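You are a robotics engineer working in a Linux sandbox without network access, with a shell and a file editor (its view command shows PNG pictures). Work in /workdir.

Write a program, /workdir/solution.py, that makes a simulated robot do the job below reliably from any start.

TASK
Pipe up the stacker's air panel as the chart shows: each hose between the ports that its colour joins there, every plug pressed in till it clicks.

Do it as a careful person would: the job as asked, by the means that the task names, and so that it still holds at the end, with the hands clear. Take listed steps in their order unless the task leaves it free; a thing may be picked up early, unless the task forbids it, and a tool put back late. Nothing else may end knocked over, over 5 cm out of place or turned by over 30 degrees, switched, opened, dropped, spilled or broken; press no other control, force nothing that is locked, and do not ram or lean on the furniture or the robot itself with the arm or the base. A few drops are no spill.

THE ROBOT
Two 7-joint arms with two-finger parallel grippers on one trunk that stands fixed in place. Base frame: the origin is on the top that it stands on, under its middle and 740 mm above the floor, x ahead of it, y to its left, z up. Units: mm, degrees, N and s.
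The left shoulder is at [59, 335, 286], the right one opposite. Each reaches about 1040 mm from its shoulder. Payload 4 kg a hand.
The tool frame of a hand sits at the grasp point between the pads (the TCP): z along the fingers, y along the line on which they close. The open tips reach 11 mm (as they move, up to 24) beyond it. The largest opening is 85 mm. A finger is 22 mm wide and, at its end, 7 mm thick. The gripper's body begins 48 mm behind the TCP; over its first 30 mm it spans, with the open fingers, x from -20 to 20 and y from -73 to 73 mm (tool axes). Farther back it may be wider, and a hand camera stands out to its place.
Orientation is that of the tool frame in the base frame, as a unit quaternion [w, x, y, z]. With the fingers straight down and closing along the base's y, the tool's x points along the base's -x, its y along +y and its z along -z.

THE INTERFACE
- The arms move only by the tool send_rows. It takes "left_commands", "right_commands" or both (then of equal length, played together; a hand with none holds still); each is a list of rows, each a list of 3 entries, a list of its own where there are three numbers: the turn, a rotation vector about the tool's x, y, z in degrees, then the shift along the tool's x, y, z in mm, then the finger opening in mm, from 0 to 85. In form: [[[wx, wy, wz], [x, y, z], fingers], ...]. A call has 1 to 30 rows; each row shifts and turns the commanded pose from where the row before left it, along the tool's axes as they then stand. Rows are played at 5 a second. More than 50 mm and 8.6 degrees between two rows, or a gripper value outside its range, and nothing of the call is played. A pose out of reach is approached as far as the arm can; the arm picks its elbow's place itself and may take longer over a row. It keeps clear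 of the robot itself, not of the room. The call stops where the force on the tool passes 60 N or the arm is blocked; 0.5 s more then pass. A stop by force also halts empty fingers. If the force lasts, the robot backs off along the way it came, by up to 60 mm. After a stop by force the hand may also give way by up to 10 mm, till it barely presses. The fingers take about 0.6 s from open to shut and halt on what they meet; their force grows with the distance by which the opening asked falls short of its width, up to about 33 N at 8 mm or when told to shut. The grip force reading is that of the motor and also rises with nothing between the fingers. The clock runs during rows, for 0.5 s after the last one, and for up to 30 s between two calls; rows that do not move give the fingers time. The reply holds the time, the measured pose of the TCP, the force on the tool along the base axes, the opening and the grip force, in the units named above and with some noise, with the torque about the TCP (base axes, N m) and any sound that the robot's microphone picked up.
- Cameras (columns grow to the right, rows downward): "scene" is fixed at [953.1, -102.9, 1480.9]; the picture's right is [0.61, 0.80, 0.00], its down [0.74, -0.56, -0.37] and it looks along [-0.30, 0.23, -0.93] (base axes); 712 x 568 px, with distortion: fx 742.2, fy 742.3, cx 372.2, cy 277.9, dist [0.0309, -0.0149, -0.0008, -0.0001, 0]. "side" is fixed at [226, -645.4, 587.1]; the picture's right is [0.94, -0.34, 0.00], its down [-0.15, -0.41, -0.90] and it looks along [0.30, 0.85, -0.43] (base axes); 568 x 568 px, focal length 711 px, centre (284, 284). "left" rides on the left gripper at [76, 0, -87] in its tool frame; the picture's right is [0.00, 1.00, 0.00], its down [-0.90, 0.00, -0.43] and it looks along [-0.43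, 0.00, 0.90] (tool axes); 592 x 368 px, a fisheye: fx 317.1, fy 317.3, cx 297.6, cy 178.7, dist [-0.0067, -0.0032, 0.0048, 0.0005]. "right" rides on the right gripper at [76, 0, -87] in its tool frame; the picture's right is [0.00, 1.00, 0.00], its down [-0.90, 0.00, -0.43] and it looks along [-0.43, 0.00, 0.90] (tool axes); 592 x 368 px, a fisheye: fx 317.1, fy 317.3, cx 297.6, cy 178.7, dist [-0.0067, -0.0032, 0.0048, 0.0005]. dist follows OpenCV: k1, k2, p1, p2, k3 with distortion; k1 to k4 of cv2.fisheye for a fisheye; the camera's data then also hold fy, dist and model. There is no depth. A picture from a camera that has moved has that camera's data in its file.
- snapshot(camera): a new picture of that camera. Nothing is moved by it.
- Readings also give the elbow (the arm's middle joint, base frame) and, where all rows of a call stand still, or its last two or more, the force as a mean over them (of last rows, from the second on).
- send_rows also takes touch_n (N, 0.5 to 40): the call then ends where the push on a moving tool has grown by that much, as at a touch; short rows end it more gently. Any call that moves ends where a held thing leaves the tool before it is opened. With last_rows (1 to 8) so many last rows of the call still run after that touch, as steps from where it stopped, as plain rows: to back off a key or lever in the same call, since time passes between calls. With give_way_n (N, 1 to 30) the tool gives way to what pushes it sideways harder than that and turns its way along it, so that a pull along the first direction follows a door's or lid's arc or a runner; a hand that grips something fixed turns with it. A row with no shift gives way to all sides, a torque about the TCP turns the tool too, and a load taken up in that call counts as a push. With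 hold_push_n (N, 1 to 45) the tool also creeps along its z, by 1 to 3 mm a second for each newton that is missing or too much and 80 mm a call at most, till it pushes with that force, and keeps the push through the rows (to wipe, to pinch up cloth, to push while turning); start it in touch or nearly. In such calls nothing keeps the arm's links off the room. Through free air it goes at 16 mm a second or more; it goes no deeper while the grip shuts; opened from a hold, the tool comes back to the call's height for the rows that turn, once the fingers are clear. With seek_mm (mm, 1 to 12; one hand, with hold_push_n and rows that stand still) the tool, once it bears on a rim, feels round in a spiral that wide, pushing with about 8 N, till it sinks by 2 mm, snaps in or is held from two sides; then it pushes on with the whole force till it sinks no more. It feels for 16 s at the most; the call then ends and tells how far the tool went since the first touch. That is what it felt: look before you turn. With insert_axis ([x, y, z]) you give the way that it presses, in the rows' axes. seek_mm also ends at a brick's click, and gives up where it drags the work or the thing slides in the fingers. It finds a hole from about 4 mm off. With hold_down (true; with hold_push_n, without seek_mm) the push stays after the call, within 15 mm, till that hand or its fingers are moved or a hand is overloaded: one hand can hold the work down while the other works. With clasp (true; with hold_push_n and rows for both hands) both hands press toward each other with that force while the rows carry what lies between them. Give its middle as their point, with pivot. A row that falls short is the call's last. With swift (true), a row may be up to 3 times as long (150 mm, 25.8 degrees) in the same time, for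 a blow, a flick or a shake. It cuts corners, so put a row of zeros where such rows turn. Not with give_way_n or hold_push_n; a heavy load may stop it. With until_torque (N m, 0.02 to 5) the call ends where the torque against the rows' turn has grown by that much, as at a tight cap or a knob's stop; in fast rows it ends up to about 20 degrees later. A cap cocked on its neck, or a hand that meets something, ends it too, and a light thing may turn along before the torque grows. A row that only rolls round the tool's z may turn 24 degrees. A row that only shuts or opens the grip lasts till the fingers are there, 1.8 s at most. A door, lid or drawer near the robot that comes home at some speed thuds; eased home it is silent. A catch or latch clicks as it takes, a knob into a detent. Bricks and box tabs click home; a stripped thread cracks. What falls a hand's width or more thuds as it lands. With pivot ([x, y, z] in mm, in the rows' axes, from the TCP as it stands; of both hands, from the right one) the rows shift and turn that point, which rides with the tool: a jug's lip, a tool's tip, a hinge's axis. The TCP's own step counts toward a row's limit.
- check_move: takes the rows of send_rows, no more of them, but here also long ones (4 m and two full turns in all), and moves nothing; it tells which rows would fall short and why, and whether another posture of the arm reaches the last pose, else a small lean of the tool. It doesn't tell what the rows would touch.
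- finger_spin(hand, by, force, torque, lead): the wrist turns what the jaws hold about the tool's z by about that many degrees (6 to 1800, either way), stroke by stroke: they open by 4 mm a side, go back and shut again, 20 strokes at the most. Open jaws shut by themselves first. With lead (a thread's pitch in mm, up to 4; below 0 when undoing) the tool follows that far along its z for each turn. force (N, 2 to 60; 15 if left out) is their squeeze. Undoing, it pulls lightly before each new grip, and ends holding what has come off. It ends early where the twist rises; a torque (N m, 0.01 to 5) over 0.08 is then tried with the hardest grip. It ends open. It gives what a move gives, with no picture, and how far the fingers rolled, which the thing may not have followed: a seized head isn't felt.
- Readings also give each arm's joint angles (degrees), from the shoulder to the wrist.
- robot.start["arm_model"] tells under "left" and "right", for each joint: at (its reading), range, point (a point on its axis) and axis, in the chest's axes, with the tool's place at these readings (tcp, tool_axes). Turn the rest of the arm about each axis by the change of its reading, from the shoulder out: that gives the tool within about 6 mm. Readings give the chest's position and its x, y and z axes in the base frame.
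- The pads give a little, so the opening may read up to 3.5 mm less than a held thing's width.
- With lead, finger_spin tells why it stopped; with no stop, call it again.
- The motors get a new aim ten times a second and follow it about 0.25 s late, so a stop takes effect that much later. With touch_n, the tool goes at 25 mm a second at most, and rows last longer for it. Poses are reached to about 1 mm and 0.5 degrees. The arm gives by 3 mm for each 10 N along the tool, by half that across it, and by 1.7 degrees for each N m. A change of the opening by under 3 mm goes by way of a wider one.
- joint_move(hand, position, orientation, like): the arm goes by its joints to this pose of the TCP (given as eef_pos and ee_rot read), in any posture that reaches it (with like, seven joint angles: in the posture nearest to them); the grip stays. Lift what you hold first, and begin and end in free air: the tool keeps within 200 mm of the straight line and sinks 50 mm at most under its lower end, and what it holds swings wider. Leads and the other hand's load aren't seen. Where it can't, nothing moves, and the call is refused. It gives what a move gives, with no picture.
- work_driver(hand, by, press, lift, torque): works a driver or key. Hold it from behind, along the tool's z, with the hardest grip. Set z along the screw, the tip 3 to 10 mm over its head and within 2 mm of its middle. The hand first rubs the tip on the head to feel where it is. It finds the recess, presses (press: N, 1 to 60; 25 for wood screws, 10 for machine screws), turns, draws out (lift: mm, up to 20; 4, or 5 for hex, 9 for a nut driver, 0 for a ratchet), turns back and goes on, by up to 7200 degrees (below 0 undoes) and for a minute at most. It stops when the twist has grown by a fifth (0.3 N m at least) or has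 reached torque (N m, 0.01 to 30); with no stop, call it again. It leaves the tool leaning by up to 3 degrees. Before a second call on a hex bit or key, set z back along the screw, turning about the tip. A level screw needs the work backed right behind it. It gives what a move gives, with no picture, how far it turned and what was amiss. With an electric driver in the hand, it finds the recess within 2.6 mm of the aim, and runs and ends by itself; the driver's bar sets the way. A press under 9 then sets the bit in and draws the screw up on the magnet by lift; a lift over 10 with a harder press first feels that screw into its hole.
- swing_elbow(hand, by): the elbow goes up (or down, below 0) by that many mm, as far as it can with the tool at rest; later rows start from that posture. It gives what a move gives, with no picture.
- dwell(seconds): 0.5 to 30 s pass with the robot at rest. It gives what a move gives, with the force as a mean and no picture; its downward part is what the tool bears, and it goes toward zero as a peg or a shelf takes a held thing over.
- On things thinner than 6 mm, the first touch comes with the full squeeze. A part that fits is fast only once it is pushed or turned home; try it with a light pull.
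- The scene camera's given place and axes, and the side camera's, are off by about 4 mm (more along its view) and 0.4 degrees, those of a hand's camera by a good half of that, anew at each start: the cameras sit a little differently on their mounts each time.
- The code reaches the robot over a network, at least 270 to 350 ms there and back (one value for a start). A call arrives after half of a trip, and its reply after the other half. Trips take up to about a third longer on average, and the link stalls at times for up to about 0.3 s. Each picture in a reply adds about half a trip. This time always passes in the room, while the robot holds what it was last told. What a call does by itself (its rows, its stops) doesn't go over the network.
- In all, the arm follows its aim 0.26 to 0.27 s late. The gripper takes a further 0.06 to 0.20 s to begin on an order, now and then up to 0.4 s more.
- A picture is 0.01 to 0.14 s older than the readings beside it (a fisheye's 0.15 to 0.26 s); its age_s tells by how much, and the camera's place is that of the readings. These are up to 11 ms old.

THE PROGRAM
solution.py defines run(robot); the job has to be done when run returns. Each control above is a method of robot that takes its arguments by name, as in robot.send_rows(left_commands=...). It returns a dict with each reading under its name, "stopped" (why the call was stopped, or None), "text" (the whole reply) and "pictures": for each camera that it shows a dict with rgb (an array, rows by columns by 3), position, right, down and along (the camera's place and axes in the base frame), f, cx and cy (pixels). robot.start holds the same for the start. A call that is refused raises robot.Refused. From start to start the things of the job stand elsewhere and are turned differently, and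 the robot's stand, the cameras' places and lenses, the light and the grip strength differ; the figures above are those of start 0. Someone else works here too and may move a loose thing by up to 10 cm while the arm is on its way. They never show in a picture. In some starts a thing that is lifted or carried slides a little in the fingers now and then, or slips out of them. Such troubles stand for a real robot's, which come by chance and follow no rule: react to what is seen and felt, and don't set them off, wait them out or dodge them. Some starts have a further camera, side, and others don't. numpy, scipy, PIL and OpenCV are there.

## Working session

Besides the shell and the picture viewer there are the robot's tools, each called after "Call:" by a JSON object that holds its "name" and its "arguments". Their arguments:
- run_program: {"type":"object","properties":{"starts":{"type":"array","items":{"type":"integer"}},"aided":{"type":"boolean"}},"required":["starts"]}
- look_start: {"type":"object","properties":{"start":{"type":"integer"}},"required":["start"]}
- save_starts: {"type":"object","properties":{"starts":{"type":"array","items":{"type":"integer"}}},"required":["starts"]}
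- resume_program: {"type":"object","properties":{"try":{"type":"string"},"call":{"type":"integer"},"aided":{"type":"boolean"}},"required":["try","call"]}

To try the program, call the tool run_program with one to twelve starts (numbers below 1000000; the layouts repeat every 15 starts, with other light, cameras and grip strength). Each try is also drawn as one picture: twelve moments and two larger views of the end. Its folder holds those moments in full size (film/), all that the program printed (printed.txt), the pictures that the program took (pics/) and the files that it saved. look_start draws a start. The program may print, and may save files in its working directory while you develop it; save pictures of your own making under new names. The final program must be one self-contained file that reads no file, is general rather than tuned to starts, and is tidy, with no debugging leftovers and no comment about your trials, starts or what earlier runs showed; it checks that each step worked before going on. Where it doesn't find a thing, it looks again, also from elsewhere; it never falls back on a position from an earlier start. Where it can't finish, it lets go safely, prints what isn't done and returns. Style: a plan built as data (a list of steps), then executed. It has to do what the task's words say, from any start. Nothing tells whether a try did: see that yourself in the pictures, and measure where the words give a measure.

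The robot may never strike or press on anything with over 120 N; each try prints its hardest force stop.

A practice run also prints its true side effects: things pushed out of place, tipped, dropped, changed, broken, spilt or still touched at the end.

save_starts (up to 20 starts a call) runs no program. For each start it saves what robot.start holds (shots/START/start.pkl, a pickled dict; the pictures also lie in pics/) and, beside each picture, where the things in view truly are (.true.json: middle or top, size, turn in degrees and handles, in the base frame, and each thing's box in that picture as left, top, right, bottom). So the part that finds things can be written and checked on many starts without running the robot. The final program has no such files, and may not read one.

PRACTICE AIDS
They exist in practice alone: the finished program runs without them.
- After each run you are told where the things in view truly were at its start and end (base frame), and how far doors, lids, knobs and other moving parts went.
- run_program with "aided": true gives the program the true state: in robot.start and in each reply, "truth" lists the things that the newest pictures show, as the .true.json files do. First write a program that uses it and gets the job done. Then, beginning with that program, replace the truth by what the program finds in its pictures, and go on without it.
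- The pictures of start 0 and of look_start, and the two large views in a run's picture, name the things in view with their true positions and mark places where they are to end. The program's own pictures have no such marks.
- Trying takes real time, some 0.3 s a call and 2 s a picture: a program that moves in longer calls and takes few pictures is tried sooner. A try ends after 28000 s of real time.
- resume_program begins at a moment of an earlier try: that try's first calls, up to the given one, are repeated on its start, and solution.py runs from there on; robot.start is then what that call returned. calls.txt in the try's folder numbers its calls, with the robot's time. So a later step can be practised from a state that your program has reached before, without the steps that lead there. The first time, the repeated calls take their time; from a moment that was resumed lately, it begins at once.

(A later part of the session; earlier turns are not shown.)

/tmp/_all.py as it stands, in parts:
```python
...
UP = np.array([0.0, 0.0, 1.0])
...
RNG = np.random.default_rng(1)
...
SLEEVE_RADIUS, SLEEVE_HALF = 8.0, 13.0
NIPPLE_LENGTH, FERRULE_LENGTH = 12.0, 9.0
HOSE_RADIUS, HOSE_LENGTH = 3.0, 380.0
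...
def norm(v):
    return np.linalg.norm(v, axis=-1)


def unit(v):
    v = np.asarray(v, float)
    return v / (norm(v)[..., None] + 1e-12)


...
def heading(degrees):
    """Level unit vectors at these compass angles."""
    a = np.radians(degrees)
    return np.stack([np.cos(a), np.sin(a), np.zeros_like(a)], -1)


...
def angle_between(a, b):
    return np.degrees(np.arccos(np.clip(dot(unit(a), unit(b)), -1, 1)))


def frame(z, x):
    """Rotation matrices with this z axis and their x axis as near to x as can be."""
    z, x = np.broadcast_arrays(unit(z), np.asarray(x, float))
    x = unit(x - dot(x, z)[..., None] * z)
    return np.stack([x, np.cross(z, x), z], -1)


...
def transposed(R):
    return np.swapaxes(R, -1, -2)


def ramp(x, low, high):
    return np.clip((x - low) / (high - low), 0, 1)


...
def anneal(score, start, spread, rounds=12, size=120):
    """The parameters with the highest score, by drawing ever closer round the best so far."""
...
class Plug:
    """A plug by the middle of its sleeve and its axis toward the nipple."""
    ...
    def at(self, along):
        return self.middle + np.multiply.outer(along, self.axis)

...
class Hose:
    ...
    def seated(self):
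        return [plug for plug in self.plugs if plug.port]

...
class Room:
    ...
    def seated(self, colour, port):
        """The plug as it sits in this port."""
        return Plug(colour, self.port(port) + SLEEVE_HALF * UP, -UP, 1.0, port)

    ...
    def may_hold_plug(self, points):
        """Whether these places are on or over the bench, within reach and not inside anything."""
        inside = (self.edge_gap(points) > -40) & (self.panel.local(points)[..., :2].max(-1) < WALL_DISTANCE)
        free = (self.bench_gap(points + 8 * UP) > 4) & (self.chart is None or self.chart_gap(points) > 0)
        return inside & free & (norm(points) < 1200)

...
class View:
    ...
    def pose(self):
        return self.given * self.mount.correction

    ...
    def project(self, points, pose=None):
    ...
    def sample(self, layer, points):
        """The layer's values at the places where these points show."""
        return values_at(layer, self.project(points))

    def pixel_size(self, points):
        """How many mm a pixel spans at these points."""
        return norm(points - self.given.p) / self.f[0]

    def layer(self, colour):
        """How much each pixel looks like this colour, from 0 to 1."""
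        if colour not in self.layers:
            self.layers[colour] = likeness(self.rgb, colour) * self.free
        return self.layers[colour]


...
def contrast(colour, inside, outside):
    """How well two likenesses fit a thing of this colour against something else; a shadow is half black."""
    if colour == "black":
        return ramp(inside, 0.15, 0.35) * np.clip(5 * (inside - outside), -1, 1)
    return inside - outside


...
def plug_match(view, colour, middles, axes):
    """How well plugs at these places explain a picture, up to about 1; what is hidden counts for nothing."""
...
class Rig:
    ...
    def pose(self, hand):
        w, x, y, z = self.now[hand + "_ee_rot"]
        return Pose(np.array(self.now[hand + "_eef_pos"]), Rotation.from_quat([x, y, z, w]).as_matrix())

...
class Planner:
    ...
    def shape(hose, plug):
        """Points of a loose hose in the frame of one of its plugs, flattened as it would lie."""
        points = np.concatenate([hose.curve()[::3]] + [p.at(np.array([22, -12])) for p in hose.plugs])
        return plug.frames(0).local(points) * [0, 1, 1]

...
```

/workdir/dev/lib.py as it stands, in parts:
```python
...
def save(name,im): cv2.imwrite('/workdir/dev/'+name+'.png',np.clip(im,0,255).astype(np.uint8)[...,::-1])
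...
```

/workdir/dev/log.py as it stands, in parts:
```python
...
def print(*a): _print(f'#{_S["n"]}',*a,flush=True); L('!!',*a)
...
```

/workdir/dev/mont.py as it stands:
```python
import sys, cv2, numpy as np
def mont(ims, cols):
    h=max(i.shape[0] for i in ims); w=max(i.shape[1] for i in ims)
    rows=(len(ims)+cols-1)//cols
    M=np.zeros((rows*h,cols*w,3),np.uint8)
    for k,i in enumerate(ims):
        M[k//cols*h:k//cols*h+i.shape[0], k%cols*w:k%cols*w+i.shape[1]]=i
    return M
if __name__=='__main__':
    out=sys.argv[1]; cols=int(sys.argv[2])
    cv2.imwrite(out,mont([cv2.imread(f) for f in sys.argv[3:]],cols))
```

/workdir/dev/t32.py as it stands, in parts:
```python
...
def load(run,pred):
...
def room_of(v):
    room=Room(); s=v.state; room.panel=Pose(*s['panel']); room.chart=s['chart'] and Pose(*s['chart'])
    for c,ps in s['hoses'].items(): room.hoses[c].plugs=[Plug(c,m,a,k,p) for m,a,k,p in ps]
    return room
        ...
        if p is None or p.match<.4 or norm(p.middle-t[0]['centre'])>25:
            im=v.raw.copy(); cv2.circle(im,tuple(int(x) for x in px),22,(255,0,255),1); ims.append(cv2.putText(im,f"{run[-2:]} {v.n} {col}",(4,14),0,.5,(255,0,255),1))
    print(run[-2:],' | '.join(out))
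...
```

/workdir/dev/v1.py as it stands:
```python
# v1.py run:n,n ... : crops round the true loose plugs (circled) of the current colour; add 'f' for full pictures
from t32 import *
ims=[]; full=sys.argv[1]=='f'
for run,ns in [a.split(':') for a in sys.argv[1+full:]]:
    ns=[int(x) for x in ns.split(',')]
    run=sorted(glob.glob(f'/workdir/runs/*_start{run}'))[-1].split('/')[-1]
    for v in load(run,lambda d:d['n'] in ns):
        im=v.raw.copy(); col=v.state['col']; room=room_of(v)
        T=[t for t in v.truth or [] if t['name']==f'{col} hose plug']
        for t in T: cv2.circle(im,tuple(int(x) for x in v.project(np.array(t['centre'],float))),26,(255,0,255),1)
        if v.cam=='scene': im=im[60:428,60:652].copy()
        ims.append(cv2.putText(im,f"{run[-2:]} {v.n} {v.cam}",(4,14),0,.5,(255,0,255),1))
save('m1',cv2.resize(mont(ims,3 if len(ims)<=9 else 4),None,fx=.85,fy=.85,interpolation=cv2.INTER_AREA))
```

```bash
cd /workdir/dev; export OMP_NUM_THREADS=1; python3 lg.py 013_start41 60 118 | cut -c1-220 | grep -v "^ *#[0-9]* t=" | head -80; cat lg.py
```

```text
#60 l rows 23 p[668.2 419.4 98.8] F[-0.4 0.3 0.6] w15.6
miss [-0.3 0.1 -2.] 0.2deg
#61 look left press_in<seat_first) true [([670, 343, 32], 73, 6), ([685, 416, 80], 69, 0)]
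in-hand err (n,y,a) [-0.1 -0.5 2.] tilt believed 0 true 0
seat tool z [668.5 419.3 76.8]
#62 l rows 2 touch=8 p[668. 417.5 93.4] F[-0.1 -0.1 0.7] w15.6
miss [-0.5 -1.8 0.6] 0.6deg
#63 l rows 7 touch=5 p[668. 420.6 84.4] F[1.6 0.9 -2.9] w15.6 TOUCH
miss [-0.5 1.3 4.6] 0.3deg
#64 l rows 4 hold_=16 p[670. 420.6 81.4] F[-4.8 -0.2 11.] w15.6
#65 l rows 4 hold_=22 p[669.4 420.7 77.2] F[-4.6 -0.4 16.5] w15.6 snap
#66 l rows 4 hold_=2 p[669.4 420.6 77.5] F[2.5 0.6 4.1] w15.6
#67 l rows 1 p[669.4 420.5 77.5] F[-0.2 0.1 -0.2] w31.8
#68 l rows 7 touch=7 p[616.6 429. 123.5] F[0.2 0.2 0.1] w31.8
miss [-3.2 -0. -2.7] 1.0deg
#69 look left press_in<seat_first) true [([672, 345, 32], 73, 2), ([686, 418, 59], 70, 2)]
refresh [683. 336.4 30.] ax[25 -16 -96] m0.53 v1 err[11.4 -8.8 -3.4] tilt 17/2
#70 l dq 2 p[547.2 349.4 134.] w31.8
#71 l dq 2 p[608.6 272.4 104.4] w31.8
#72 look left look_at<look_anew) true [([672, 345, 32], 73, 2), ([686, 418, 59], 70, 2)]
refresh [634.6 394.1 75.7] ax[28 84 -46] m0.40 v1 err[-51. -22.7 16.] tilt 62/2
#73 l rows 7 touch=7 p[570. 235.9 148.6] F[0.7 -0.1 -0.2] w31.8
miss [-0.4 -0.3 -2.] 0.1deg
#74 l dq 3 p[559.5 303.3 361.8] w31.8
#75 l dq 2 p[588.1 410.6 187.6] w31.8
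#76 l dq 1 p[587.7 410.8 137.5] w31.8
#77 look left look_at<look_anew) true [([672, 345, 32], 73, 2), ([686, 418, 59], 70, 2)]
refresh
#78 l rows 13 touch=7 p[548.4 442.5 255.5] F[0.9 0.2 0.5] w31.8
miss [-0.4 -1.1 -1.6] 0.1deg
#79 l dq 4 p[517.6 435.8 202.9] w31.8
#80 l dq 3 p[578.2 509. 172.8] w31.8
#81 look left look_at<look_anew) true [([672, 345, 32], 73, 2), ([686, 418, 59], 70, 2)]
refresh [661.9 171.2 177.5] ax[8 -59 80] m0.39 v1 err[-10. -174.7 146.7] tilt 37/2
#82 l dq 2 p[616.1 207.4 230.2] w31.8
#83 look left look_at<look_anew) true [([672, 345, 32], 73, 2), ([686, 418, 59], 70, 2)]
refresh
#84 l dq 2 p[639.8 216.1 95.6] w31.8
#85 l dq 1 p[567.9 310.9 148.1] w31.8
#86 look left look_at<look_anew) true [([672, 345, 32], 73, 2), ([686, 418, 59], 70, 2)]
refresh
#87 l dq 1 p[753.6 275. 98.] w31.8
#88 look left look_at<look_anew) true [([672, 345, 32], 73, 2), ([686, 418, 59], 70, 2)]
refresh
#89 l dq 1 p[843.1 371.1 452.1] w31.8
#90 l dq 1 p[652.9 639.8 183.1] w31.8
#91 look left look_at<look_anew) true [([672, 345, 32], 73, 2), ([686, 418, 59], 70, 2)]
refresh [686.6 346.1 14.2] ax[-8 100 -2] m0.37 v1f err[14.5 2.6 -17.9] tilt 89/2
#92 l dq 1 p[640.8 446.4 156.9] w31.8
#93 look left look_at<look_anew) true [([672, 345, 32], 73, 2), ([686, 418, 59], 70, 2)]
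refresh
#94 l rows 19 touch=7 p[615.7 490.6 339.6] F[-0.2 0.4 -0.3] w31.8
#95 l dq 0 p[566.4 521.3 313.9] w31.8
#96 l dq 1 p[545.3 526.3 163.2] w31.8
#97 look left look_at<look_anew) true [([672, 345, 32], 73, 2), ([686, 418, 59], 70, 2)]
refresh [363. 208.5 218.8] ax[76 65 -2] m0.40 v1 err[-307.9 -135.5 186.7] tilt 89/2
#98 l dq 0 p[399.4 254.7 271.1] w31.8
#99 look left look_at<look_anew) true [([672, 345, 32], 73, 2), ([686, 418, 59], 70, 2)]
refresh [264. 128.8 227.] ax[56 48 68] m0.43 v1 err[-407.2 -215.5 196.] tilt 47/2
#100 l dq 0 p[296.7 136.9 298.3] w31.8
#101 look left look_at<look_anew) true [([672, 345, 32], 73, 2), ([686, 418, 59], 70, 2)]
refresh [722.4 450.5 32.] ax[-7 -3 -100] m0.66 v1 err[36.3 32.4 -28.5] tilt 4/2
#102 l dq 1 p[689.7 343.5 172.3] w31.8
#103 look left look_at<look_anew) true [([714, 368, 32], 86, 11), ([686, 418, 59], 70, 2)]
refresh
#104 l dq 1 p[674.8 344.6 352.1] w31.8
#105 l dq 0 p[627.5 405.6 257.3] w31.8
#106 l dq 1 p[639.4 488.6 334.5] w31.8
#107 l dq 1 p[676.4 497.7 74.3] w31.8
#108 look left look_at<look_anew) true [([697, 341, 24], 68, 11), ([686, 417, 59], 70, 2)]
refresh [694.4 314. 12.] ax[24 39 -89] m0.71 v1 err[-2.2 -26.4 -13.4] tilt 27/11
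#109 l rows 7 touch=7 p[691.8 548.8 119.1] F[0.6 -0.3 -0.6] w31.8
#110 l dq 1 p[703.4 592. 443.8] w31.8
#111 l dq 0 p[694.7 575.9 435.9] w31.8
#112 l dq 2 p[715.2 437.5 564.6] w31.8
#113 l dq 2 p[595.7 214.7 169.6] w31.8
#114 look left look_at<look_anew) true [([697, 341, 24], 68, 11), ([686, 417, 59], 70, 2)]
refresh [705.9 348.5 17.1] ax[12 -4 -99] m0.37 v1 err[9.1 7.4 -8.4] tilt 7/11
#115 l dq 2 p[630.2 348.7 114.9] w31.8
#116 look left look_at<look_anew) true [([697, 341, 24], 68, 11), ([686, 417, 59], 70, 2)]
import sys,re
run=sys.argv[1]; a,b=int(sys.argv[2]),int(sys.argv[3]); n=0; full=len(sys.argv)>4
for l in open(f'/workdir/runs/{run}/log.txt'):
    m=re.match(r'\s+#(\d+)',l)
    if m: n=int(m.group(1))
    if a<=n<=b:
        l=re.sub(r' t=\d+ cpu \d+ real \d+| cpu \d+|\.0\b','',l.strip())
        l=re.sub(r'the force on the tool changed by as much.*','TOUCH',l); l=re.sub(r'it sank and bears.*','SANK',l)
        l=re.sub(r'stopped.*: |; the commanded pose.*| \(the readings.*','',l); l=re.sub(r'\(look<|<fit|<execute','',l); l=re.sub(r'\s+',' ',l).replace('[ ','[').replace(' ]',']')
        if not full:
            if l.startswith('route'): continue
            l=re.sub(r' q\[[^]]*\]','',l)
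            if ' dq ' in l: l=re.sub(r' F\[[^]]*\]','',l)
        print(l[:230])
```

```bash
cd /workdir/dev; export OMP_NUM_THREADS=1; python3 v1.py 41:61,69,72,77,81,83,86,88,93
```

```text
(no output)
```

View /workdir/dev/m1.png

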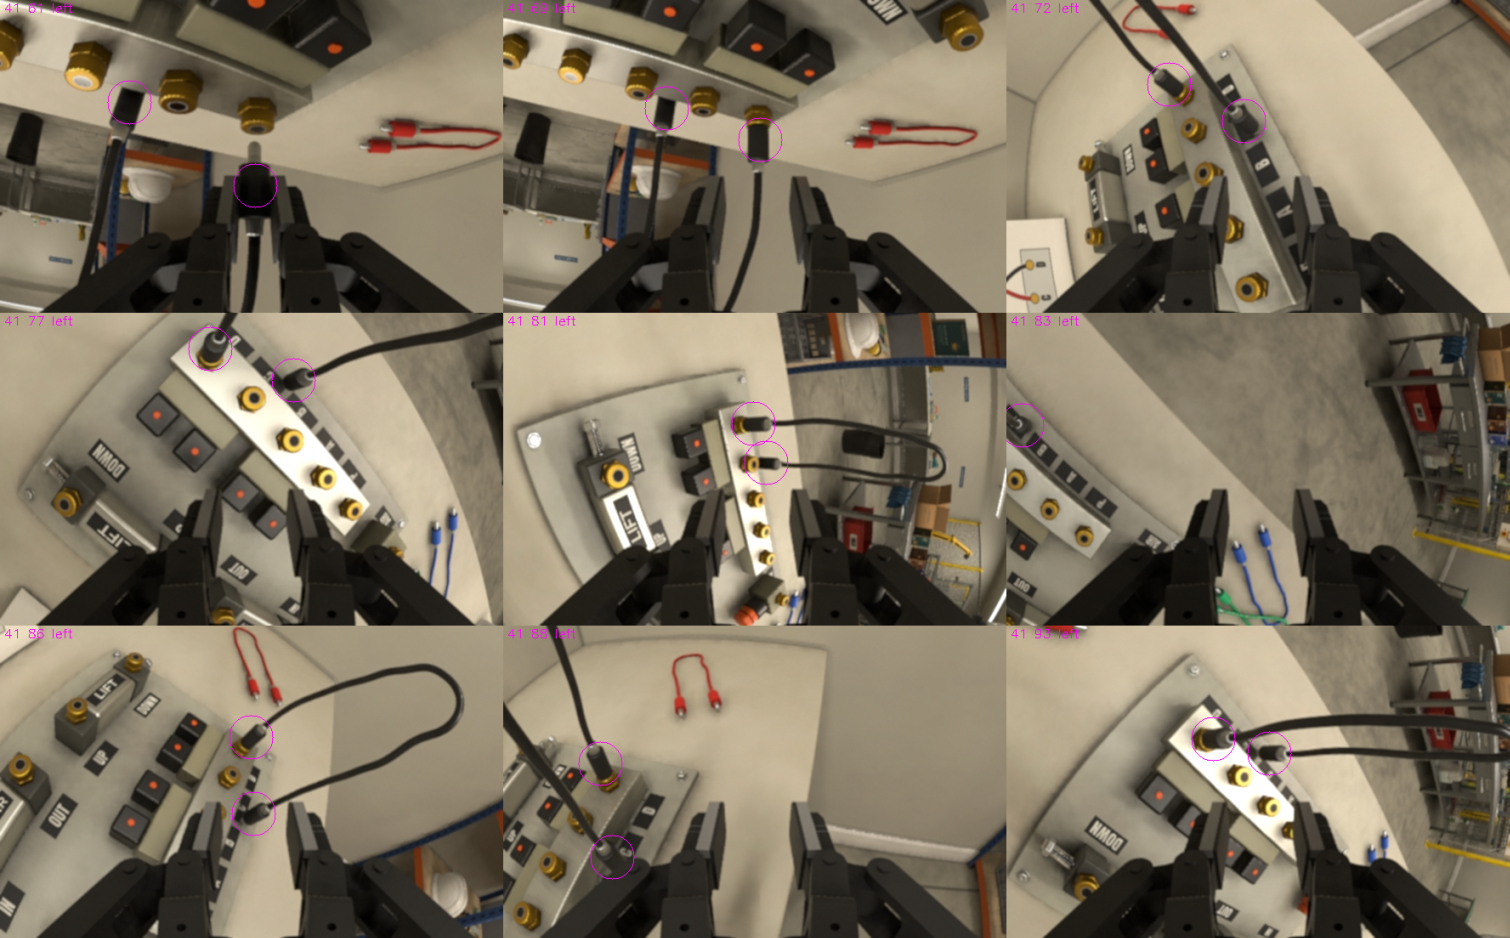

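```bash
cd /workdir/dev; export OMP_NUM_THREADS=1; python3 lg.py 013_start34 55 80 | grep -E "look|refresh" | cut -c1-200 | head -24;  python3 lg.py 013_start34 178 192 | grep -E "look|refresh|!!" | cut -c1-200; python3 lg.py 013_start34 404 418 | grep -E "look|refresh|!!" | cut -c1-200
```

```text
#57 look left press_in<seat_first) true [([685, 334, 124], -49, 65), ([721, 383, 59], -82, 0)]
refresh
#61 look left look_at<look_anew) true [([671, 384, 51], -81, 34), ([721, 383, 59], -82, 0)]
refresh
#64 look left look_at<look_anew) true [([671, 384, 51], -81, 34), ([721, 383, 59], -82, 0)]
refresh
#66 look left look_at<look_anew) true [([671, 384, 51], -81, 34), ([721, 383, 59], -82, 0)]
refresh
#71 look left look_at<look_anew) true [([671, 384, 51], -81, 34), ([721, 383, 59], -82, 0)]
refresh
#73 look left look_at<look_anew) true [([671, 384, 51], -81, 34), ([721, 383, 59], -82, 0)]
refresh [655.7 153.5 186.9] ax[-5 26 97] m0.45 v1 err[-15.4 -230.1 137.3] tilt 15/34
#75 look left look_at<look_anew) true [([671, 384, 51], -81, 34), ([721, 383, 59], -82, 0)]
refresh
#79 look left look_at<look_anew) true [([671, 384, 51], -81, 34), ([721, 383, 59], -82, 0)]
refresh
refresh
#178 look left look_at<look_anew) true [([723, 434, 31], -83, 12), ([720, 382, 59], -82, 1)]
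refresh
#180 look left look_at<look_anew) true [([723, 434, 31], -83, 12), ([720, 382, 59], -82, 1)]
refresh [726. 440.2 31.2] ax[15 -12 -98] m0.57 v2 err[3.3 6. -1.3] tilt 11/12
#184 look left look_at<look_anew) true [([723, 434, 31], -83, 12), ([720, 382, 59], -82, 1)]
refresh [725.1 438.3 30.2] ax[15 -15 -98] m0.80 v3 err[2.3 4.1 -2.2] tilt 12/12
#190 look left refresh<g) true [([723, 434, 31], -83, 12), ([720, 382, 59], -82, 1)]
refresh
!! fit the black hose: the black plug isn't where it was
refresh
#404 look left look_at<look_anew) true [([723, 434, 31], -83, 12), ([720, 382, 59], -82, 1)]
refresh
#406 look left look_at<look_anew) true [([723, 434, 31], -83, 12), ([720, 382, 59], -82, 1)]
refresh [722.6 451.1 14.1] ax[16 -99 -1] m0.42 v1f err[-0.2 15.6 -16.9] tilt 89/12
refresh [722.6 451.1 14.1] ax[16 -99 -1] m0.42 v1f err[-0.2 15.6 -16.9] tilt 89/12
refresh [722.6 451.1 14.1] ax[16 -99 -1] m0.42 v1f err[-0.2 15.6 -16.9] tilt 89/12
#408 look left look_at<look_anew) true [([723, 434, 31], -83, 12), ([720, 382, 59], -82, 1)]
refresh [721.2 437.5 30.1] ax[16 -14 -98] m0.87 v1 err[-1.5 3.3 -2.3] tilt 12/12
#411 look left look_at<look_anew) true [([723, 434, 31], -83, 12), ([720, 382, 59], -82, 1)]
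refresh [722.4 433.8 34.] ax[14 -10 -99] m0.86 v2 err[-0.4 -0.4 1.6] tilt 10/12
#414 look left refresh<g) true [([723, 434, 31], -83, 12), ([720, 382, 59], -82, 1)]
refresh [722.3 433.5 34.] ax[13 -9 -99] m0.91 v3 err[-0.5 -0.7 1.5] tilt 9/12
!! fit the black hose: the fingers closed to 0 mm, not on the black plug
```

```bash
cd /workdir/dev; export OMP_NUM_THREADS=1; python3 v1.py 34:46,57,61,64,66,71,178,190,414; python3 lg.py 013_start34 411 418 | cut -c1-200;  python3 lg.py 013_start34 40 50 | cut -c1-200
```

```text
#411 look left look_at<look_anew) true [([723, 434, 31], -83, 12), ([720, 382, 59], -82, 1)]
refresh [722.4 433.8 34.] ax[14 -10 -99] m0.86 v2 err[-0.4 -0.4 1.6] tilt 10/12
second_plug black left cost 17.9 tilt 65 plug [127.7 35.8 34.] x-from 45 -> UP from 105 bend 0 top 245
#412 l dq 2 p[706.6 501.7 143.1] w31.3
#413 l rows 4 touch=8 p[710.4 484. 113.6] F[-0.5 -1. 0.5] w31.3
#414 look left refresh<g) true [([723, 434, 31], -83, 12), ([720, 382, 59], -82, 1)]
refresh [722.3 433.5 34.] ax[13 -9 -99] m0.91 v3 err[-0.5 -0.7 1.5] tilt 9/12
#415 l rows 7 touch=12 p[717.7 456. 67.3] F[0.4 0.5 -1.1] w31.3
#416 l rows 6 touch=6 p[720.2 445.8 49.1] F[-0.3 -0.7 -0.3] w31.3
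#417 l rows 1 p[719.8 451.2 48.9] F[-0.9 4.5 -0.] w0
!! fit the black hose: the fingers closed to 0 mm, not on the black plug
#418 l rows 1 p[719.8 451.1 48.9] F[0.1 0.2 0.2] w31.8
#40 l rows 9 p[685.8 561.6 152.9] F[-0.2 0.3 0.2] w15.7
#41 l dq 0 p[677.2 560.5 202.6] w15.7
refused joint_move was refus from [-16 62 -38 41 -114 -98 67] to [-9 21 -2 109 -133 8 -42] w15.7 p[677.2 560.5 202.6] -> [700.9 381.8 294.6]
#43 l dq 2 p[764.3 470.9 232.1] w15.7
#44 l dq 5 p[700.8 381.6 294.7] w15.7
#45 r rows 0 p[449.5 -510.9 399.9] F[0. 0. -0.1] w85.3
#46 look left hanging<g) true [([724, 350, 273], -78, 28), ([720, 382, 279], -82, 1)]
in-hand err (n,y,a) [0.7 0.1 0.8] tilt believed 0 true 1
#47 r rows 0 p[449.4 -511. 399.9] F[0.3 -0.1 -0.2] w85.3
#48 look left hanging<g) true [([724, 350, 273], -78, 28), ([720, 382, 279], -82, 1)]
in-hand err (n,y,a) [0.7 0.1 0.8] tilt believed 0 true 1
hanging None true rel [3.4 -31.6 -8.5] az -84
turn False D from 135 bend -102 finish 7.4
#49 l rows 17 p[701.1 382.6 97.9] F[-0.1 -0.3 -0.6] w15.7
#50 look left press_in<seat_first) true [([725, 351, 77], -78, 28), ([721, 383, 83], -82, 1)]
in-hand err (n,y,a) [0. 0.3 0.4] tilt believed 0 true 1
seat tool z [700.9 381.8 74.6]
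```

View /workdir/dev/m1.png

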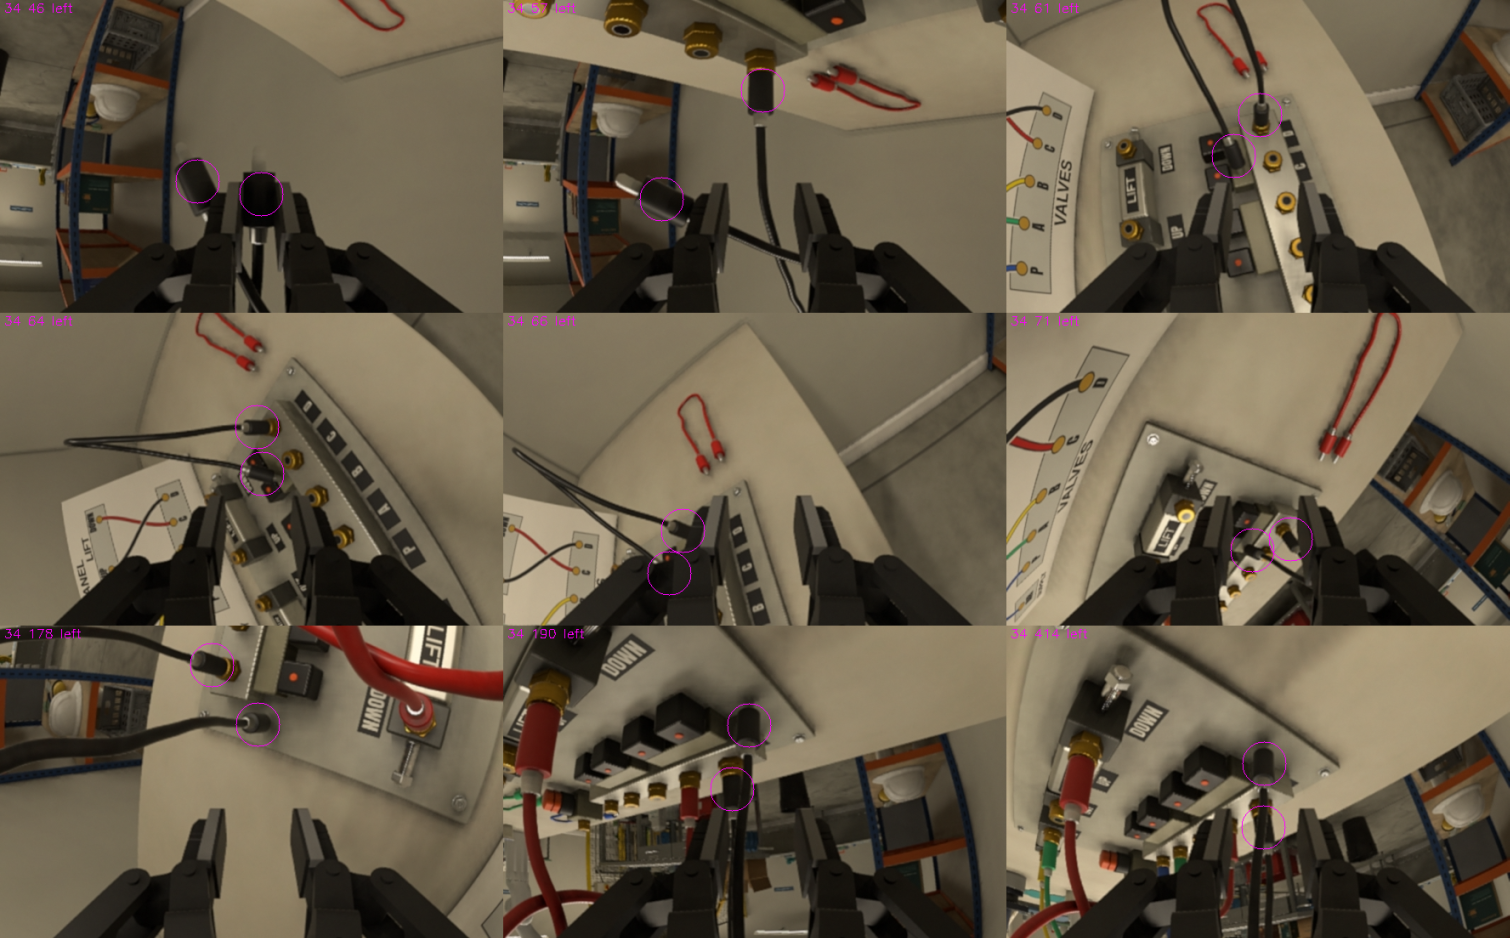

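```bash
cd /workdir/dev; export OMP_NUM_THREADS=1; cat lib.py; cat > v2.py <<'E'
# v2.py run:n,n : zoomed crops round the true loose plug
from t32 import *
ims=[]
for run,ns in [a.split(':') for a in sys.argv[1:]]:
    ns=[int(x) for x in ns.split(',')]
    run=sorted(glob.glob(f'/workdir/runs/*_start{run}'))[-1].split('/')[-1]
    for v in load(run,lambda d:d['n'] in ns):
        col=v.state['col']; room=room_of(v)
        T=[t for t in v.truth or [] if t['name']==f'{col} hose plug']
        S=[p.middle for p in room.hoses[col].seated]
        T=[t for t in T if all(norm(t['centre']-s)>8 for s in S)]
        for t in T[:1]:
            c=np.array(t['centre'],float); px=v.project(c); s=v.pixel_size(c)*3.4
            M=np.array([[s,0,150-s*px[0]],[0,s,150-s*px[1]]])
            im=cv2.warpAffine(v.raw,M,(300,300),flags=cv2.INTER_CUBIC)
            ims.append(cv2.putText(im,f"{run[-2:]} {v.n}",(4,14),0,.5,(255,0,255),1))
save('m1',mont(ims,5))
E
python3 v2.py 41:69,72,77,81,86,88,93 34:61,64,178,190 30:195,199 33:225,230
```

```text
import glob, pickle, json, time, sys, os
_src=''.join(open(f).read() for f in sorted(glob.glob('/workdir/dev/src/*.py')))
open('/tmp/_all.py','w').write(_src)
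exec(compile(_src,'/tmp/_all.py','exec'))
np.set_printoptions(precision=2, suppress=True, linewidth=170)
from mont import mont
def start(s): return pickle.load(open(f'/workdir/shots/{s}/start.pkl','rb'))
def truth(s,cam='scene'): return json.load(open(f'/workdir/shots/{s}/pics/000_{cam}.true.json'))['things']
def save(name,im): cv2.imwrite('/workdir/dev/'+name+'.png',np.clip(im,0,255).astype(np.uint8)[...,::-1])
def q2R(q): return Rotation.from_quat([q[1],q[2],q[3],q[0]]).as_matrix()
def readlog(run):
    out=[]
    with open(f'/workdir/runs/{run}/log.pkl','rb') as f:
        while True:
            try: d=pickle.load(f)
            except EOFError: break
            d['pic']['rgb']=cv2.imdecode(d['pic']['rgb'],-1); out.append(d)
    return out
def views(run,err=None):
    mounts={h:Mount([2.5]*3+[.3]*3) for h in HANDS}; mounts['scene']=Mount([6]*3+[.5]*3); mounts['side']=Mount([6]*3+[.5]*3)
    V=[]
    for d in readlog(run):
        c=d['cam']; n=d['now']
        hand=(Pose(np.array(n[c+'_eef_pos']),q2R(n[c+'_ee_rot'])),n[c+'_grip_width']) if c in HANDS else ()
        v=View(d['pic'],mounts[c],*hand); v.raw=d['pic']['rgb']; v.n=d['n']; v.cam=c; v.who=d['who']; v.truth=d['truth']; v.now=n
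        mounts[c].learn(d['err']); V.append(v)
    return V,mounts
```

View /workdir/dev/m1.png

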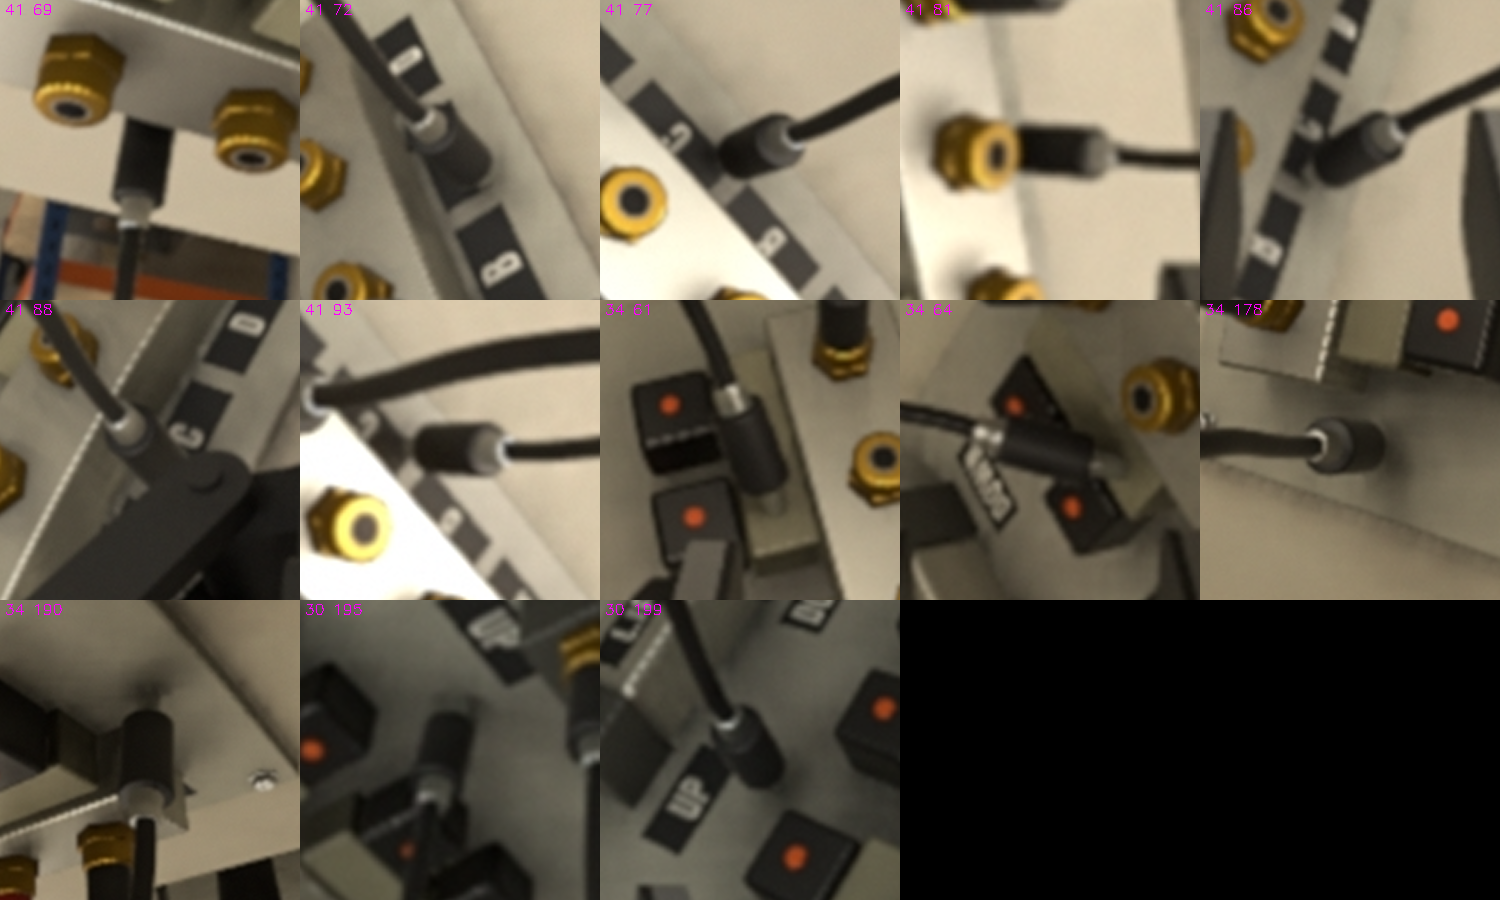

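```bash
cd /workdir/dev; export OMP_NUM_THREADS=1 OPENBLAS_NUM_THREADS=1; cat > ep.py <<'E'
# episodes: hand views of a half seated hose whose loose plug stays put
from t32 import *
def episodes(run,colours=None):
    V=load(run,lambda d:d['cam']!='scene' and d['state'] and d['state']['col'] and not d['state']['grip'] and (colours is None or d['state']['col'] in colours)
           and sum(bool(p[3]) for p in d['state']['hoses'][d['state']['col']])==1)
    E=[]
    for v in V:
        col=v.state['col']; a=[p for p in v.state['hoses'][col] if p[3]][0]
        T=[t for t in v.truth or [] if t['name']==f'{col} hose plug' and norm(t['centre']-a[0])>8]
        t=T[0] if len(T)==1 else None
        if E and E[-1]['col']==col and E[-1]['port']==a[3] and v.n-E[-1]['views'][-1].n<12 and (t is None or E[-1]['t'] is None or norm(np.array(t['centre'])-E[-1]['t']['centre'])<2.5):
            E[-1]['views'].append(v); E[-1]['t']=E[-1]['t'] or t
        else: E.append(dict(col=col,port=a[3],t=t,views=[v],run=run))
    return [e for e in E if e['t'] and len(e['views'])>=2]
ALL=[os.path.basename(r) for r in sorted(glob.glob('/workdir/runs/01[23]_*'))]
if __name__=='__main__':
    for run in ALL:
        print(run,' '.join(f"{e['col'][:3]}#{e['views'][0].n}x{len(e['views'])}" for e in episodes(run)))
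E
time python3 ep.py; free -g
```

```text
012_start16 bla#50x3 red#141x11 gre#217x3 yel#261x3 yel#299x3 blu#372x3 red#402x8 red#430x3
012_start17 gre#38x3 bla#93x3 red#134x3 yel#199x5 blu#231x3 bla#259x3 yel#280x4 yel#299x5 yel#317x3 yel#334x6
012_start18 gre#37x3 bla#88x3 red#198x7 red#225x3 red#239x3 yel#300x5 blu#339x3 yel#369x4
012_start19 bla#40x3 bla#53x5 red#150x3 gre#241x3 blu#286x3 yel#318x6
012_start20 bla#59x3 red#128x3 yel#182x3 gre#225x9 gre#264x3 blu#327x5 blu#437x2
012_start22 bla#51x3 red#127x5 red#149x3 yel#198x3 gre#244x3 blu#285x3
012_start23 bla#61x3 red#151x2 red#162x3 red#181x3 yel#232x3 yel#245x3 gre#308x3 blu#368x3
012_start25 bla#69x4 red#134x4 red#150x3 yel#208x3 gre#249x2 gre#259x7 blu#345x3 gre#376x3 gre#393x4 gre#405x5 gre#433x6 gre#468x3 gre#485x5 gre#507x4
012_start26 bla#61x3 yel#169x3 gre#217x3 blu#266x2 blu#272x6 blu#288x2 yel#342x4 yel#354x4 yel#377x2 yel#386x7 blu#405x6
012_start27 bla#126x3 red#186x3 yel#238x3 gre#281x3 blu#340x3
012_start28 gre#35x3 yel#76x5 yel#95x6 yel#123x3 yel#160x3 blu#201x3 bla#247x4 red#307x3
012_start29 gre#34x3 gre#69x3 yel#118x6 yel#162x3 blu#217x3 bla#271x3 red#316x4
013_start30 red#105x4 bla#195x11 yel#258x3 gre#316x3 blu#369x3 bla#397x29
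013_start31 bla#68x2 red#195x2 bla#223x2 bla#236x7 gre#285x3 yel#346x4 blu#401x4 bla#433x2 bla#444x8
013_start32 gre#43x3 yel#101x3 blu#148x3 bla#201x3 red#258x15 red#306x3
013_start33 gre#40x3 yel#109x3 blu#160x3 bla#221x3 bla#232x4 bla#242x14 bla#281x9 red#347x3 bla#376x18
013_start34 bla#61x7 red#145x4 bla#178x14 yel#266x3 gre#317x3 blu#373x3 bla#398x7 bla#420x29
013_start35 bla#72x2 red#137x9 red#175x4 bla#204x2 yel#260x3 gre#327x3 blu#432x2 blu#443x4
013_start36 bla#53x2 red#107x3 bla#132x3 yel#184x3 gre#233x3 blu#285x3
013_start39 gre#46x3 yel#103x3 blu#148x3 bla#198x3 red#246x3
013_start40 bla#66x7 red#143x3 bla#170x5 yel#247x3 gre#303x16 blu#389x3 blu#415x3 gre#441x18 gre#562x9
013_start41 bla#69x12 bla#108x3 red#176x5 yel#243x3 gre#309x4 blu#371x3 bla#397x2 bla#413x27
013_start42 bla#64x2 red#142x3 bla#167x5 yel#242x3 gre#299x6 gre#332x7 gre#363x4 blu#415x3 yel#441x4
013_start43 gre#51x3 yel#100x3 blu#147x3 bla#201x3 red#266x3
               total        used        free      shared  buff/cache   available
Mem:               3           0           2           0           1           3
Swap:              0           0           0
real	0m28.219s
user	0m24.491s
sys	0m3.204s
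```

```bash
cd /workdir/dev; export OMP_NUM_THREADS=1 OPENBLAS_NUM_THREADS=1; cat > src/55_trace.py <<'E'
# ---------------------------------------------------------------- following a hose from its seated plug to its loose one

TRACE_STEP, TRACE_BEAM = 8.0, 900
TRACE_TURNS = np.concatenate([np.cos(np.radians(bend)) * UP + np.sin(np.radians(bend)) * heading(np.arange(n) * 360 / n)
                              for bend, n in [(0, 1), (7, 6), (16, 8), (28, 8)]])


def hose_signs(views, colour, points, courses):
    """How much the pictures speak for a hose that runs through these points: up to 1 for each, and 0 where it's hidden."""
    signs = np.zeros(points.shape[:-1])
    for view in views:
        flank = unit(np.cross(courses, points - view.pose.p)) * (HOSE_RADIUS + 1 + 1.2 * view.pixel_size(points))[..., None]
        values = view.sample(view.layer(colour) + 2 * view.free, np.stack([points, points + flank, points - flank])) - 2
        ridge = contrast(colour, values[0], values[1:].max(0)).clip(0, 0.7) / 0.7
        signs += (values.min(0) > -0.001) * (ridge - ramp(values[0], 0.35, 0.1))
    return signs


def plug_signs(views, colour, middles, axes):
    """The same for plugs, with the hose next to them and the bright ferrule between the two."""
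    tails = middles[:, None] - np.array([[27.0], [33], [39]]) * axes[:, None]
    signs = 0.5 * hose_signs(views, colour, tails, axes[:, None]).mean(1)
    for view in views:
        ends = view.sample(view.layer(colour) + 2 * view.free, middles - np.array([[[21.0]], [[27.0]]]) * axes) - 2
        signs += plug_match(view, colour, middles, axes) + 0.3 * (ends.min(0) > -0.001) * contrast(colour, ends[1], ends[0])
    return signs


def trace_hose(views, anchor, room):
    """Follows the hose from a seated plug, keeping the many ways that the pictures bear out best.

    Returns the plug at its end with the points that lead there, or None.
    """
    colour, ends = anchor.colour, []
    ways, courses, scores = anchor.at(np.array([[-SLEEVE_HALF - FERRULE_LENGTH]])), -anchor.axis[None], np.zeros(1)
    for length in np.arange(TRACE_STEP, HOSE_LENGTH + 30, TRACE_STEP):
        courses = (TRACE_TURNS @ transposed(frame(courses, RNG.standard_normal(courses.shape)))).reshape(-1, 3)
        parent, bend = np.divmod(np.arange(len(courses)), len(TRACE_TURNS))
        points = ways[parent, -1] + TRACE_STEP * courses
        scores = scores[parent] + hose_signs(views, colour, points, courses) - 14 * (1 - TRACE_TURNS[bend, 2])
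        order = np.argsort(-scores)[:6 * TRACE_BEAM]
        cells = np.hstack([points[order] / 3, 4 * courses[order]]).round() @ 211.0 ** np.arange(6)
        best = order[np.sort(np.unique(cells, return_index=True)[1])[:TRACE_BEAM]]
        ways, courses, scores = np.concatenate([ways[parent[best]], points[best, None]], 1), courses[best], scores[best]
        if length > HOSE_LENGTH - 30:
            middles = ways[:, -1] + (SLEEVE_HALF + FERRULE_LENGTH) * courses
            totals = scores + 8 * plug_signs(views, colour, middles, courses) - 1e3 * ~room.may_hold_plug(middles)
            i = totals.argmax()
            ends.append((totals[i], Plug(colour, middles[i], courses[i]), ways[i]))
    _, plug, way = max(ends, key=lambda end: end[0])
    R = frame(plug.axis, UP if plug.lying else [1, 0, 0])

    def unpack(x):
        return plug.middle + x[..., :3], unit(np.insert(np.radians(x[..., 3:]), 2, 1.0, -1) @ R.T)

    x, signs = anneal(lambda x: plug_signs(views, colour, *unpack(x)), np.zeros(5), [4, 4, 4, 10, 10], 10, 120)
    return Plug(colour, *unpack(x), signs), way
E
cat > t50.py <<'E'
from ep import *
K=int(sys.argv[1]); cols=None if sys.argv[2]=='all' else sys.argv[2].split(',')
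for run in ALL:
    if len(sys.argv)>3 and run[-2:] not in sys.argv[3:]: continue
    for e in episodes(run,cols):
        V=e['views']; room=room_of(V[0]); a=room.hoses[e['col']].seated[0]
        for i in range(0,max(1,len(V)-K+1),K):
            vs=V[i:i+K]; t0=time.time()
            p,way=trace_hose(vs,a,room); t=e['t']
            c=unit(np.diff(way,axis=0)); s=np.array([hose_signs([v],e['col'],way[1:],c) for v in vs])
            print(f"{run[-2:]} {e['col'][:3]} #{vs[0].n}x{len(vs)} err{(p.at(1.5)-t['centre']).round()} |{norm(p.at(1.5)-t['centre']):.0f}| tilt {angle_between(p.axis,-UP):.0f}/{t['tilt']} m{p.match:.1f} len{len(way)*8-8} cover {((s>.3).sum(0)>=2).mean():.2f} mean {s.sum(0).mean():.1f} {time.time()-t0:.1f}s",flush=True)
            for v in vs: v.layers={}
E
python3 t50.py 3 black 41 34 30 33 31
```

```text
30 bla #195x3 err[ 61.  55. -32.] |88| tilt 41/5 m1.4 len408 cover 0.67 mean 1.7 3.4s
30 bla #204x3 err[ 78. 377. 256.] |462| tilt 119/5 m0.0 len408 cover 0.51 mean 1.1 3.3s
30 bla #213x3 err[ 195. -145.  189.] |308| tilt 124/5 m1.0 len384 cover 0.29 mean 1.2 3.1s
30 bla #397x3 err[179. 224. 129.] |314| tilt 66/5 m0.5 len376 cover 0.26 mean 1.0 3.4s
30 bla #406x3 err[ 19.  97. 110.] |148| tilt 104/5 m2.7 len408 cover 1.00 mean 2.5 3.2s
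30 bla #414x3 err[-105.   89.   67.] |153| tilt 141/5 m1.5 len408 cover 0.78 mean 1.7 3.8s
30 bla #423x3 err[148.  43. 406.] |435| tilt 160/5 m1.0 len400 cover 0.36 mean 1.2 3.3s
30 bla #432x3 err[ 165. -129.  222.] |306| tilt 76/5 m0.5 len352 cover 0.34 mean 1.1 3.5s
30 bla #442x3 err[-0.  1. -4.] |4| tilt 30/5 m2.8 len408 cover 0.73 mean 1.8 4.1s
30 bla #454x3 err[ -56. -270.  160.] |318| tilt 66/5 m2.4 len408 cover 0.84 mean 1.9 3.8s
30 bla #464x3 err[179. 177. 170.] |304| tilt 63/5 m0.7 len352 cover 0.30 mean 1.2 4.3s
30 bla #478x3 err[-88. 171. 384.] |429| tilt 144/5 m0.0 len360 cover 0.18 mean 0.9 4.0s
31 bla #68x2 err[272.  23. 279.] |390| tilt 125/11 m1.1 len408 cover 0.02 mean 1.0 2.4s
31 bla #223x2 err[ 141. -309.  265.] |431| tilt 124/14 m1.5 len408 cover 0.41 mean 1.2 2.9s
31 bla #236x3 err[1. 1. 0.] |1| tilt 10/13 m3.9 len392 cover 0.96 mean 2.5 4.2s
31 bla #248x3 err[-99. 217. 227.] |329| tilt 116/13 m2.1 len400 cover 0.28 mean 1.2 4.4s
31 bla #433x2 err[-14. -77. 107.] |132| tilt 108/13 m1.9 len408 cover 0.94 mean 1.9 2.8s
31 bla #444x3 err[-92. 262. 182.] |332| tilt 60/22 m1.1 len408 cover 0.20 mean 1.1 4.3s
31 bla #452x3 err[  0. 283. 127.] |310| tilt 94/22 m1.8 len400 cover 0.92 mean 2.0 4.1s
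33 bla #221x3 err[-72. 185. 254.] |322| tilt 135/2 m1.0 len376 cover 0.30 mean 1.4 4.1s
33 bla #232x3 err[11.  6.  9.] |15| tilt 20/29 m3.0 len384 cover 0.98 mean 2.1 4.7s
33 bla #242x3 err[-134. -121.  226.] |290| tilt 113/24 m1.0 len400 cover 0.20 mean 1.2 4.2s
33 bla #248x3 err[-75. 101. 261.] |289| tilt 124/24 m1.0 len368 cover 0.41 mean 1.4 4.5s
33 bla #256x3 err[-15. -47. -10.] |50| tilt 21/24 m2.9 len376 cover 0.64 mean 1.8 4.6s
33 bla #263x3 err[215.  23. -36.] |219| tilt 62/24 m2.0 len408 cover 0.57 mean 1.5 4.5s
33 bla #281x3 err[22.  5. 66.] |70| tilt 54/29 m2.0 len408 cover 0.98 mean 2.1 4.2s
33 bla #289x3 err[ -90. -177.  204.] |285| tilt 87/29 m1.0 len408 cover 0.35 mean 1.5 4.3s
33 bla #296x3 err[ 339. -244.  224.] |474| tilt 105/29 m0.3 len352 cover 0.25 mean 1.3 4.2s
33 bla #376x3 err[-3. -5.  9.] |11| tilt 40/29 m3.1 len384 cover 0.69 mean 1.8 4.3s
33 bla #384x3 err[-115.  -68.  226.] |262| tilt 129/29 m1.0 len392 cover 0.22 mean 1.2 4.9s
33 bla #393x3 err[-131.  -57.  221.] |263| tilt 83/29 m1.2 len400 cover 0.24 mean 1.0 4.3s
33 bla #401x3 err[ 27. -47. 386.] |390| tilt 149/29 m0.0 len352 cover 0.00 mean 0.0 4.0s
33 bla #409x3 err[ 168. -321.  201.] |415| tilt 119/29 m1.0 len408 cover 0.37 mean 1.0 4.3s
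33 bla #422x3 err[126.  61. -14.] |141| tilt 78/29 m1.9 len408 cover 0.51 mean 1.2 4.4s
34 bla #61x3 err[ 23. 284. 108.] |305| tilt 110/34 m1.3 len408 cover 0.96 mean 2.1 4.1s
34 bla #71x3 err[-35. 298. 186.] |353| tilt 112/34 m0.7 len360 cover 0.18 mean 1.1 4.1s
34 bla #178x3 err[ 75. 210. 127.] |257| tilt 64/12 m1.2 len408 cover 0.76 mean 2.0 4.5s
34 bla #190x3 err[-109. -246.  298.] |402| tilt 123/12 m0.0 len352 cover 0.27 mean 1.3 4.2s
34 bla #202x3 err[ -3.  -2. -12.] |12| tilt 7/12 m2.8 len408 cover 0.98 mean 2.8 4.8s
34 bla #213x3 err[-238. -149.  274.] |393| tilt 119/12 m0.0 len352 cover 0.07 mean 0.7 4.1s
34 bla #398x3 err[-34. 207.  79.] |224| tilt 41/12 m1.1 len408 cover 0.43 mean 1.4 4.1s
34 bla #406x3 err[-1.  3. -3.] |4| tilt 8/12 m4.0 len400 cover 0.98 mean 2.5 3.9s
34 bla #420x3 err[-147.   65.  134.] |209| tilt 45/14 m1.3 len400 cover 0.32 mean 1.4 4.1s
34 bla #431x3 err[  1. -18.  12.] |22| tilt 53/14 m3.0 len400 cover 0.96 mean 2.8 4.3s
34 bla #441x3 err[213. -95. 244.] |338| tilt 61/14 m1.0 len408 cover 0.39 mean 1.4 4.1s
34 bla #450x3 err[190. 114. 183.] |288| tilt 95/14 m2.7 len408 cover 0.98 mean 2.8 4.3s
34 bla #457x3 err[-29. 287. 203.] |353| tilt 88/14 m1.3 len408 cover 0.16 mean 1.1 3.9s
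34 bla #465x3 err[-218.   81.  246.] |338| tilt 116/14 m1.0 len352 cover 0.30 mean 1.2 3.9s
34 bla #477x3 err[-10. -39. 131.] |137| tilt 161/14 m2.7 len408 cover 0.73 mean 2.0 4.7s
34 bla #485x3 err[261. -82. 245.] |367| tilt 90/14 m1.0 len408 cover 0.29 mean 1.5 3.8s
34 bla #495x3 err[ 37. 250. 178.] |309| tilt 103/14 m0.0 len352 cover 0.11 mean 0.7 4.0s
41 bla #69x3 err[352. -31. 202.] |407| tilt 96/2 m0.9 len408 cover 0.20 mean 1.3 6.2s
41 bla #81x3 err[-5. -0. -0.] |5| tilt 9/2 m3.2 len392 cover 0.90 mean 1.9 4.5s
41 bla #88x3 err[  46. -184.   43.] |194| tilt 33/2 m1.1 len352 cover 0.61 mean 1.6 5.2s
41 bla #97x3 err[-192. -168.  250.] |358| tilt 142/2 m0.9 len400 cover 0.20 mean 1.0 4.1s
41 bla #108x3 err[ -70. -251.  164.] |308| tilt 49/11 m1.4 len408 cover 0.12 mean 1.1 4.5s
41 bla #397x2 err[ 155. -199.   58.] |259| tilt 91/7 m1.9 len408 cover 0.63 mean 1.4 2.9s
41 bla #413x3 err[  14. -170.  264.] |314| tilt 133/24 m0.9 len368 cover 0.02 mean 1.0 3.9s
41 bla #421x3 err[-84. 253. 236.] |356| tilt 107/24 m0.0 len352 cover 0.00 mean 0.8 3.7s
41 bla #430x3 err[ 1. -4. -1.] |4| tilt 19/24 m2.6 len392 cover 0.92 mean 2.0 3.7s
41 bla #439x3 err[ -2.  -4. -13.] |14| tilt 27/24 m2.9 len408 cover 0.94 mean 1.9 4.2s
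41 bla #445x3 err[-149.   90.  242.] |298| tilt 97/24 m0.0 len352 cover 0.00 mean 0.9 5.5s
41 bla #457x3 err[-106.  198.  316.] |388| tilt 110/24 m1.0 len408 cover 0.27 mean 1.3 5.3s
41 bla #469x3 err[489. 244. -33.] |547| tilt 111/24 m1.0 len408 cover 0.10 mean 1.1 5.4s
41 bla #478x3 err[ 103. -269.  143.] |322| tilt 102/24 m0.6 len360 cover 0.20 mean 1.1 4.6s
41 bla #485x3 err[-75. 161. 189.] |259| tilt 61/24 m1.7 len384 cover 0.50 mean 1.6 4.2s
```

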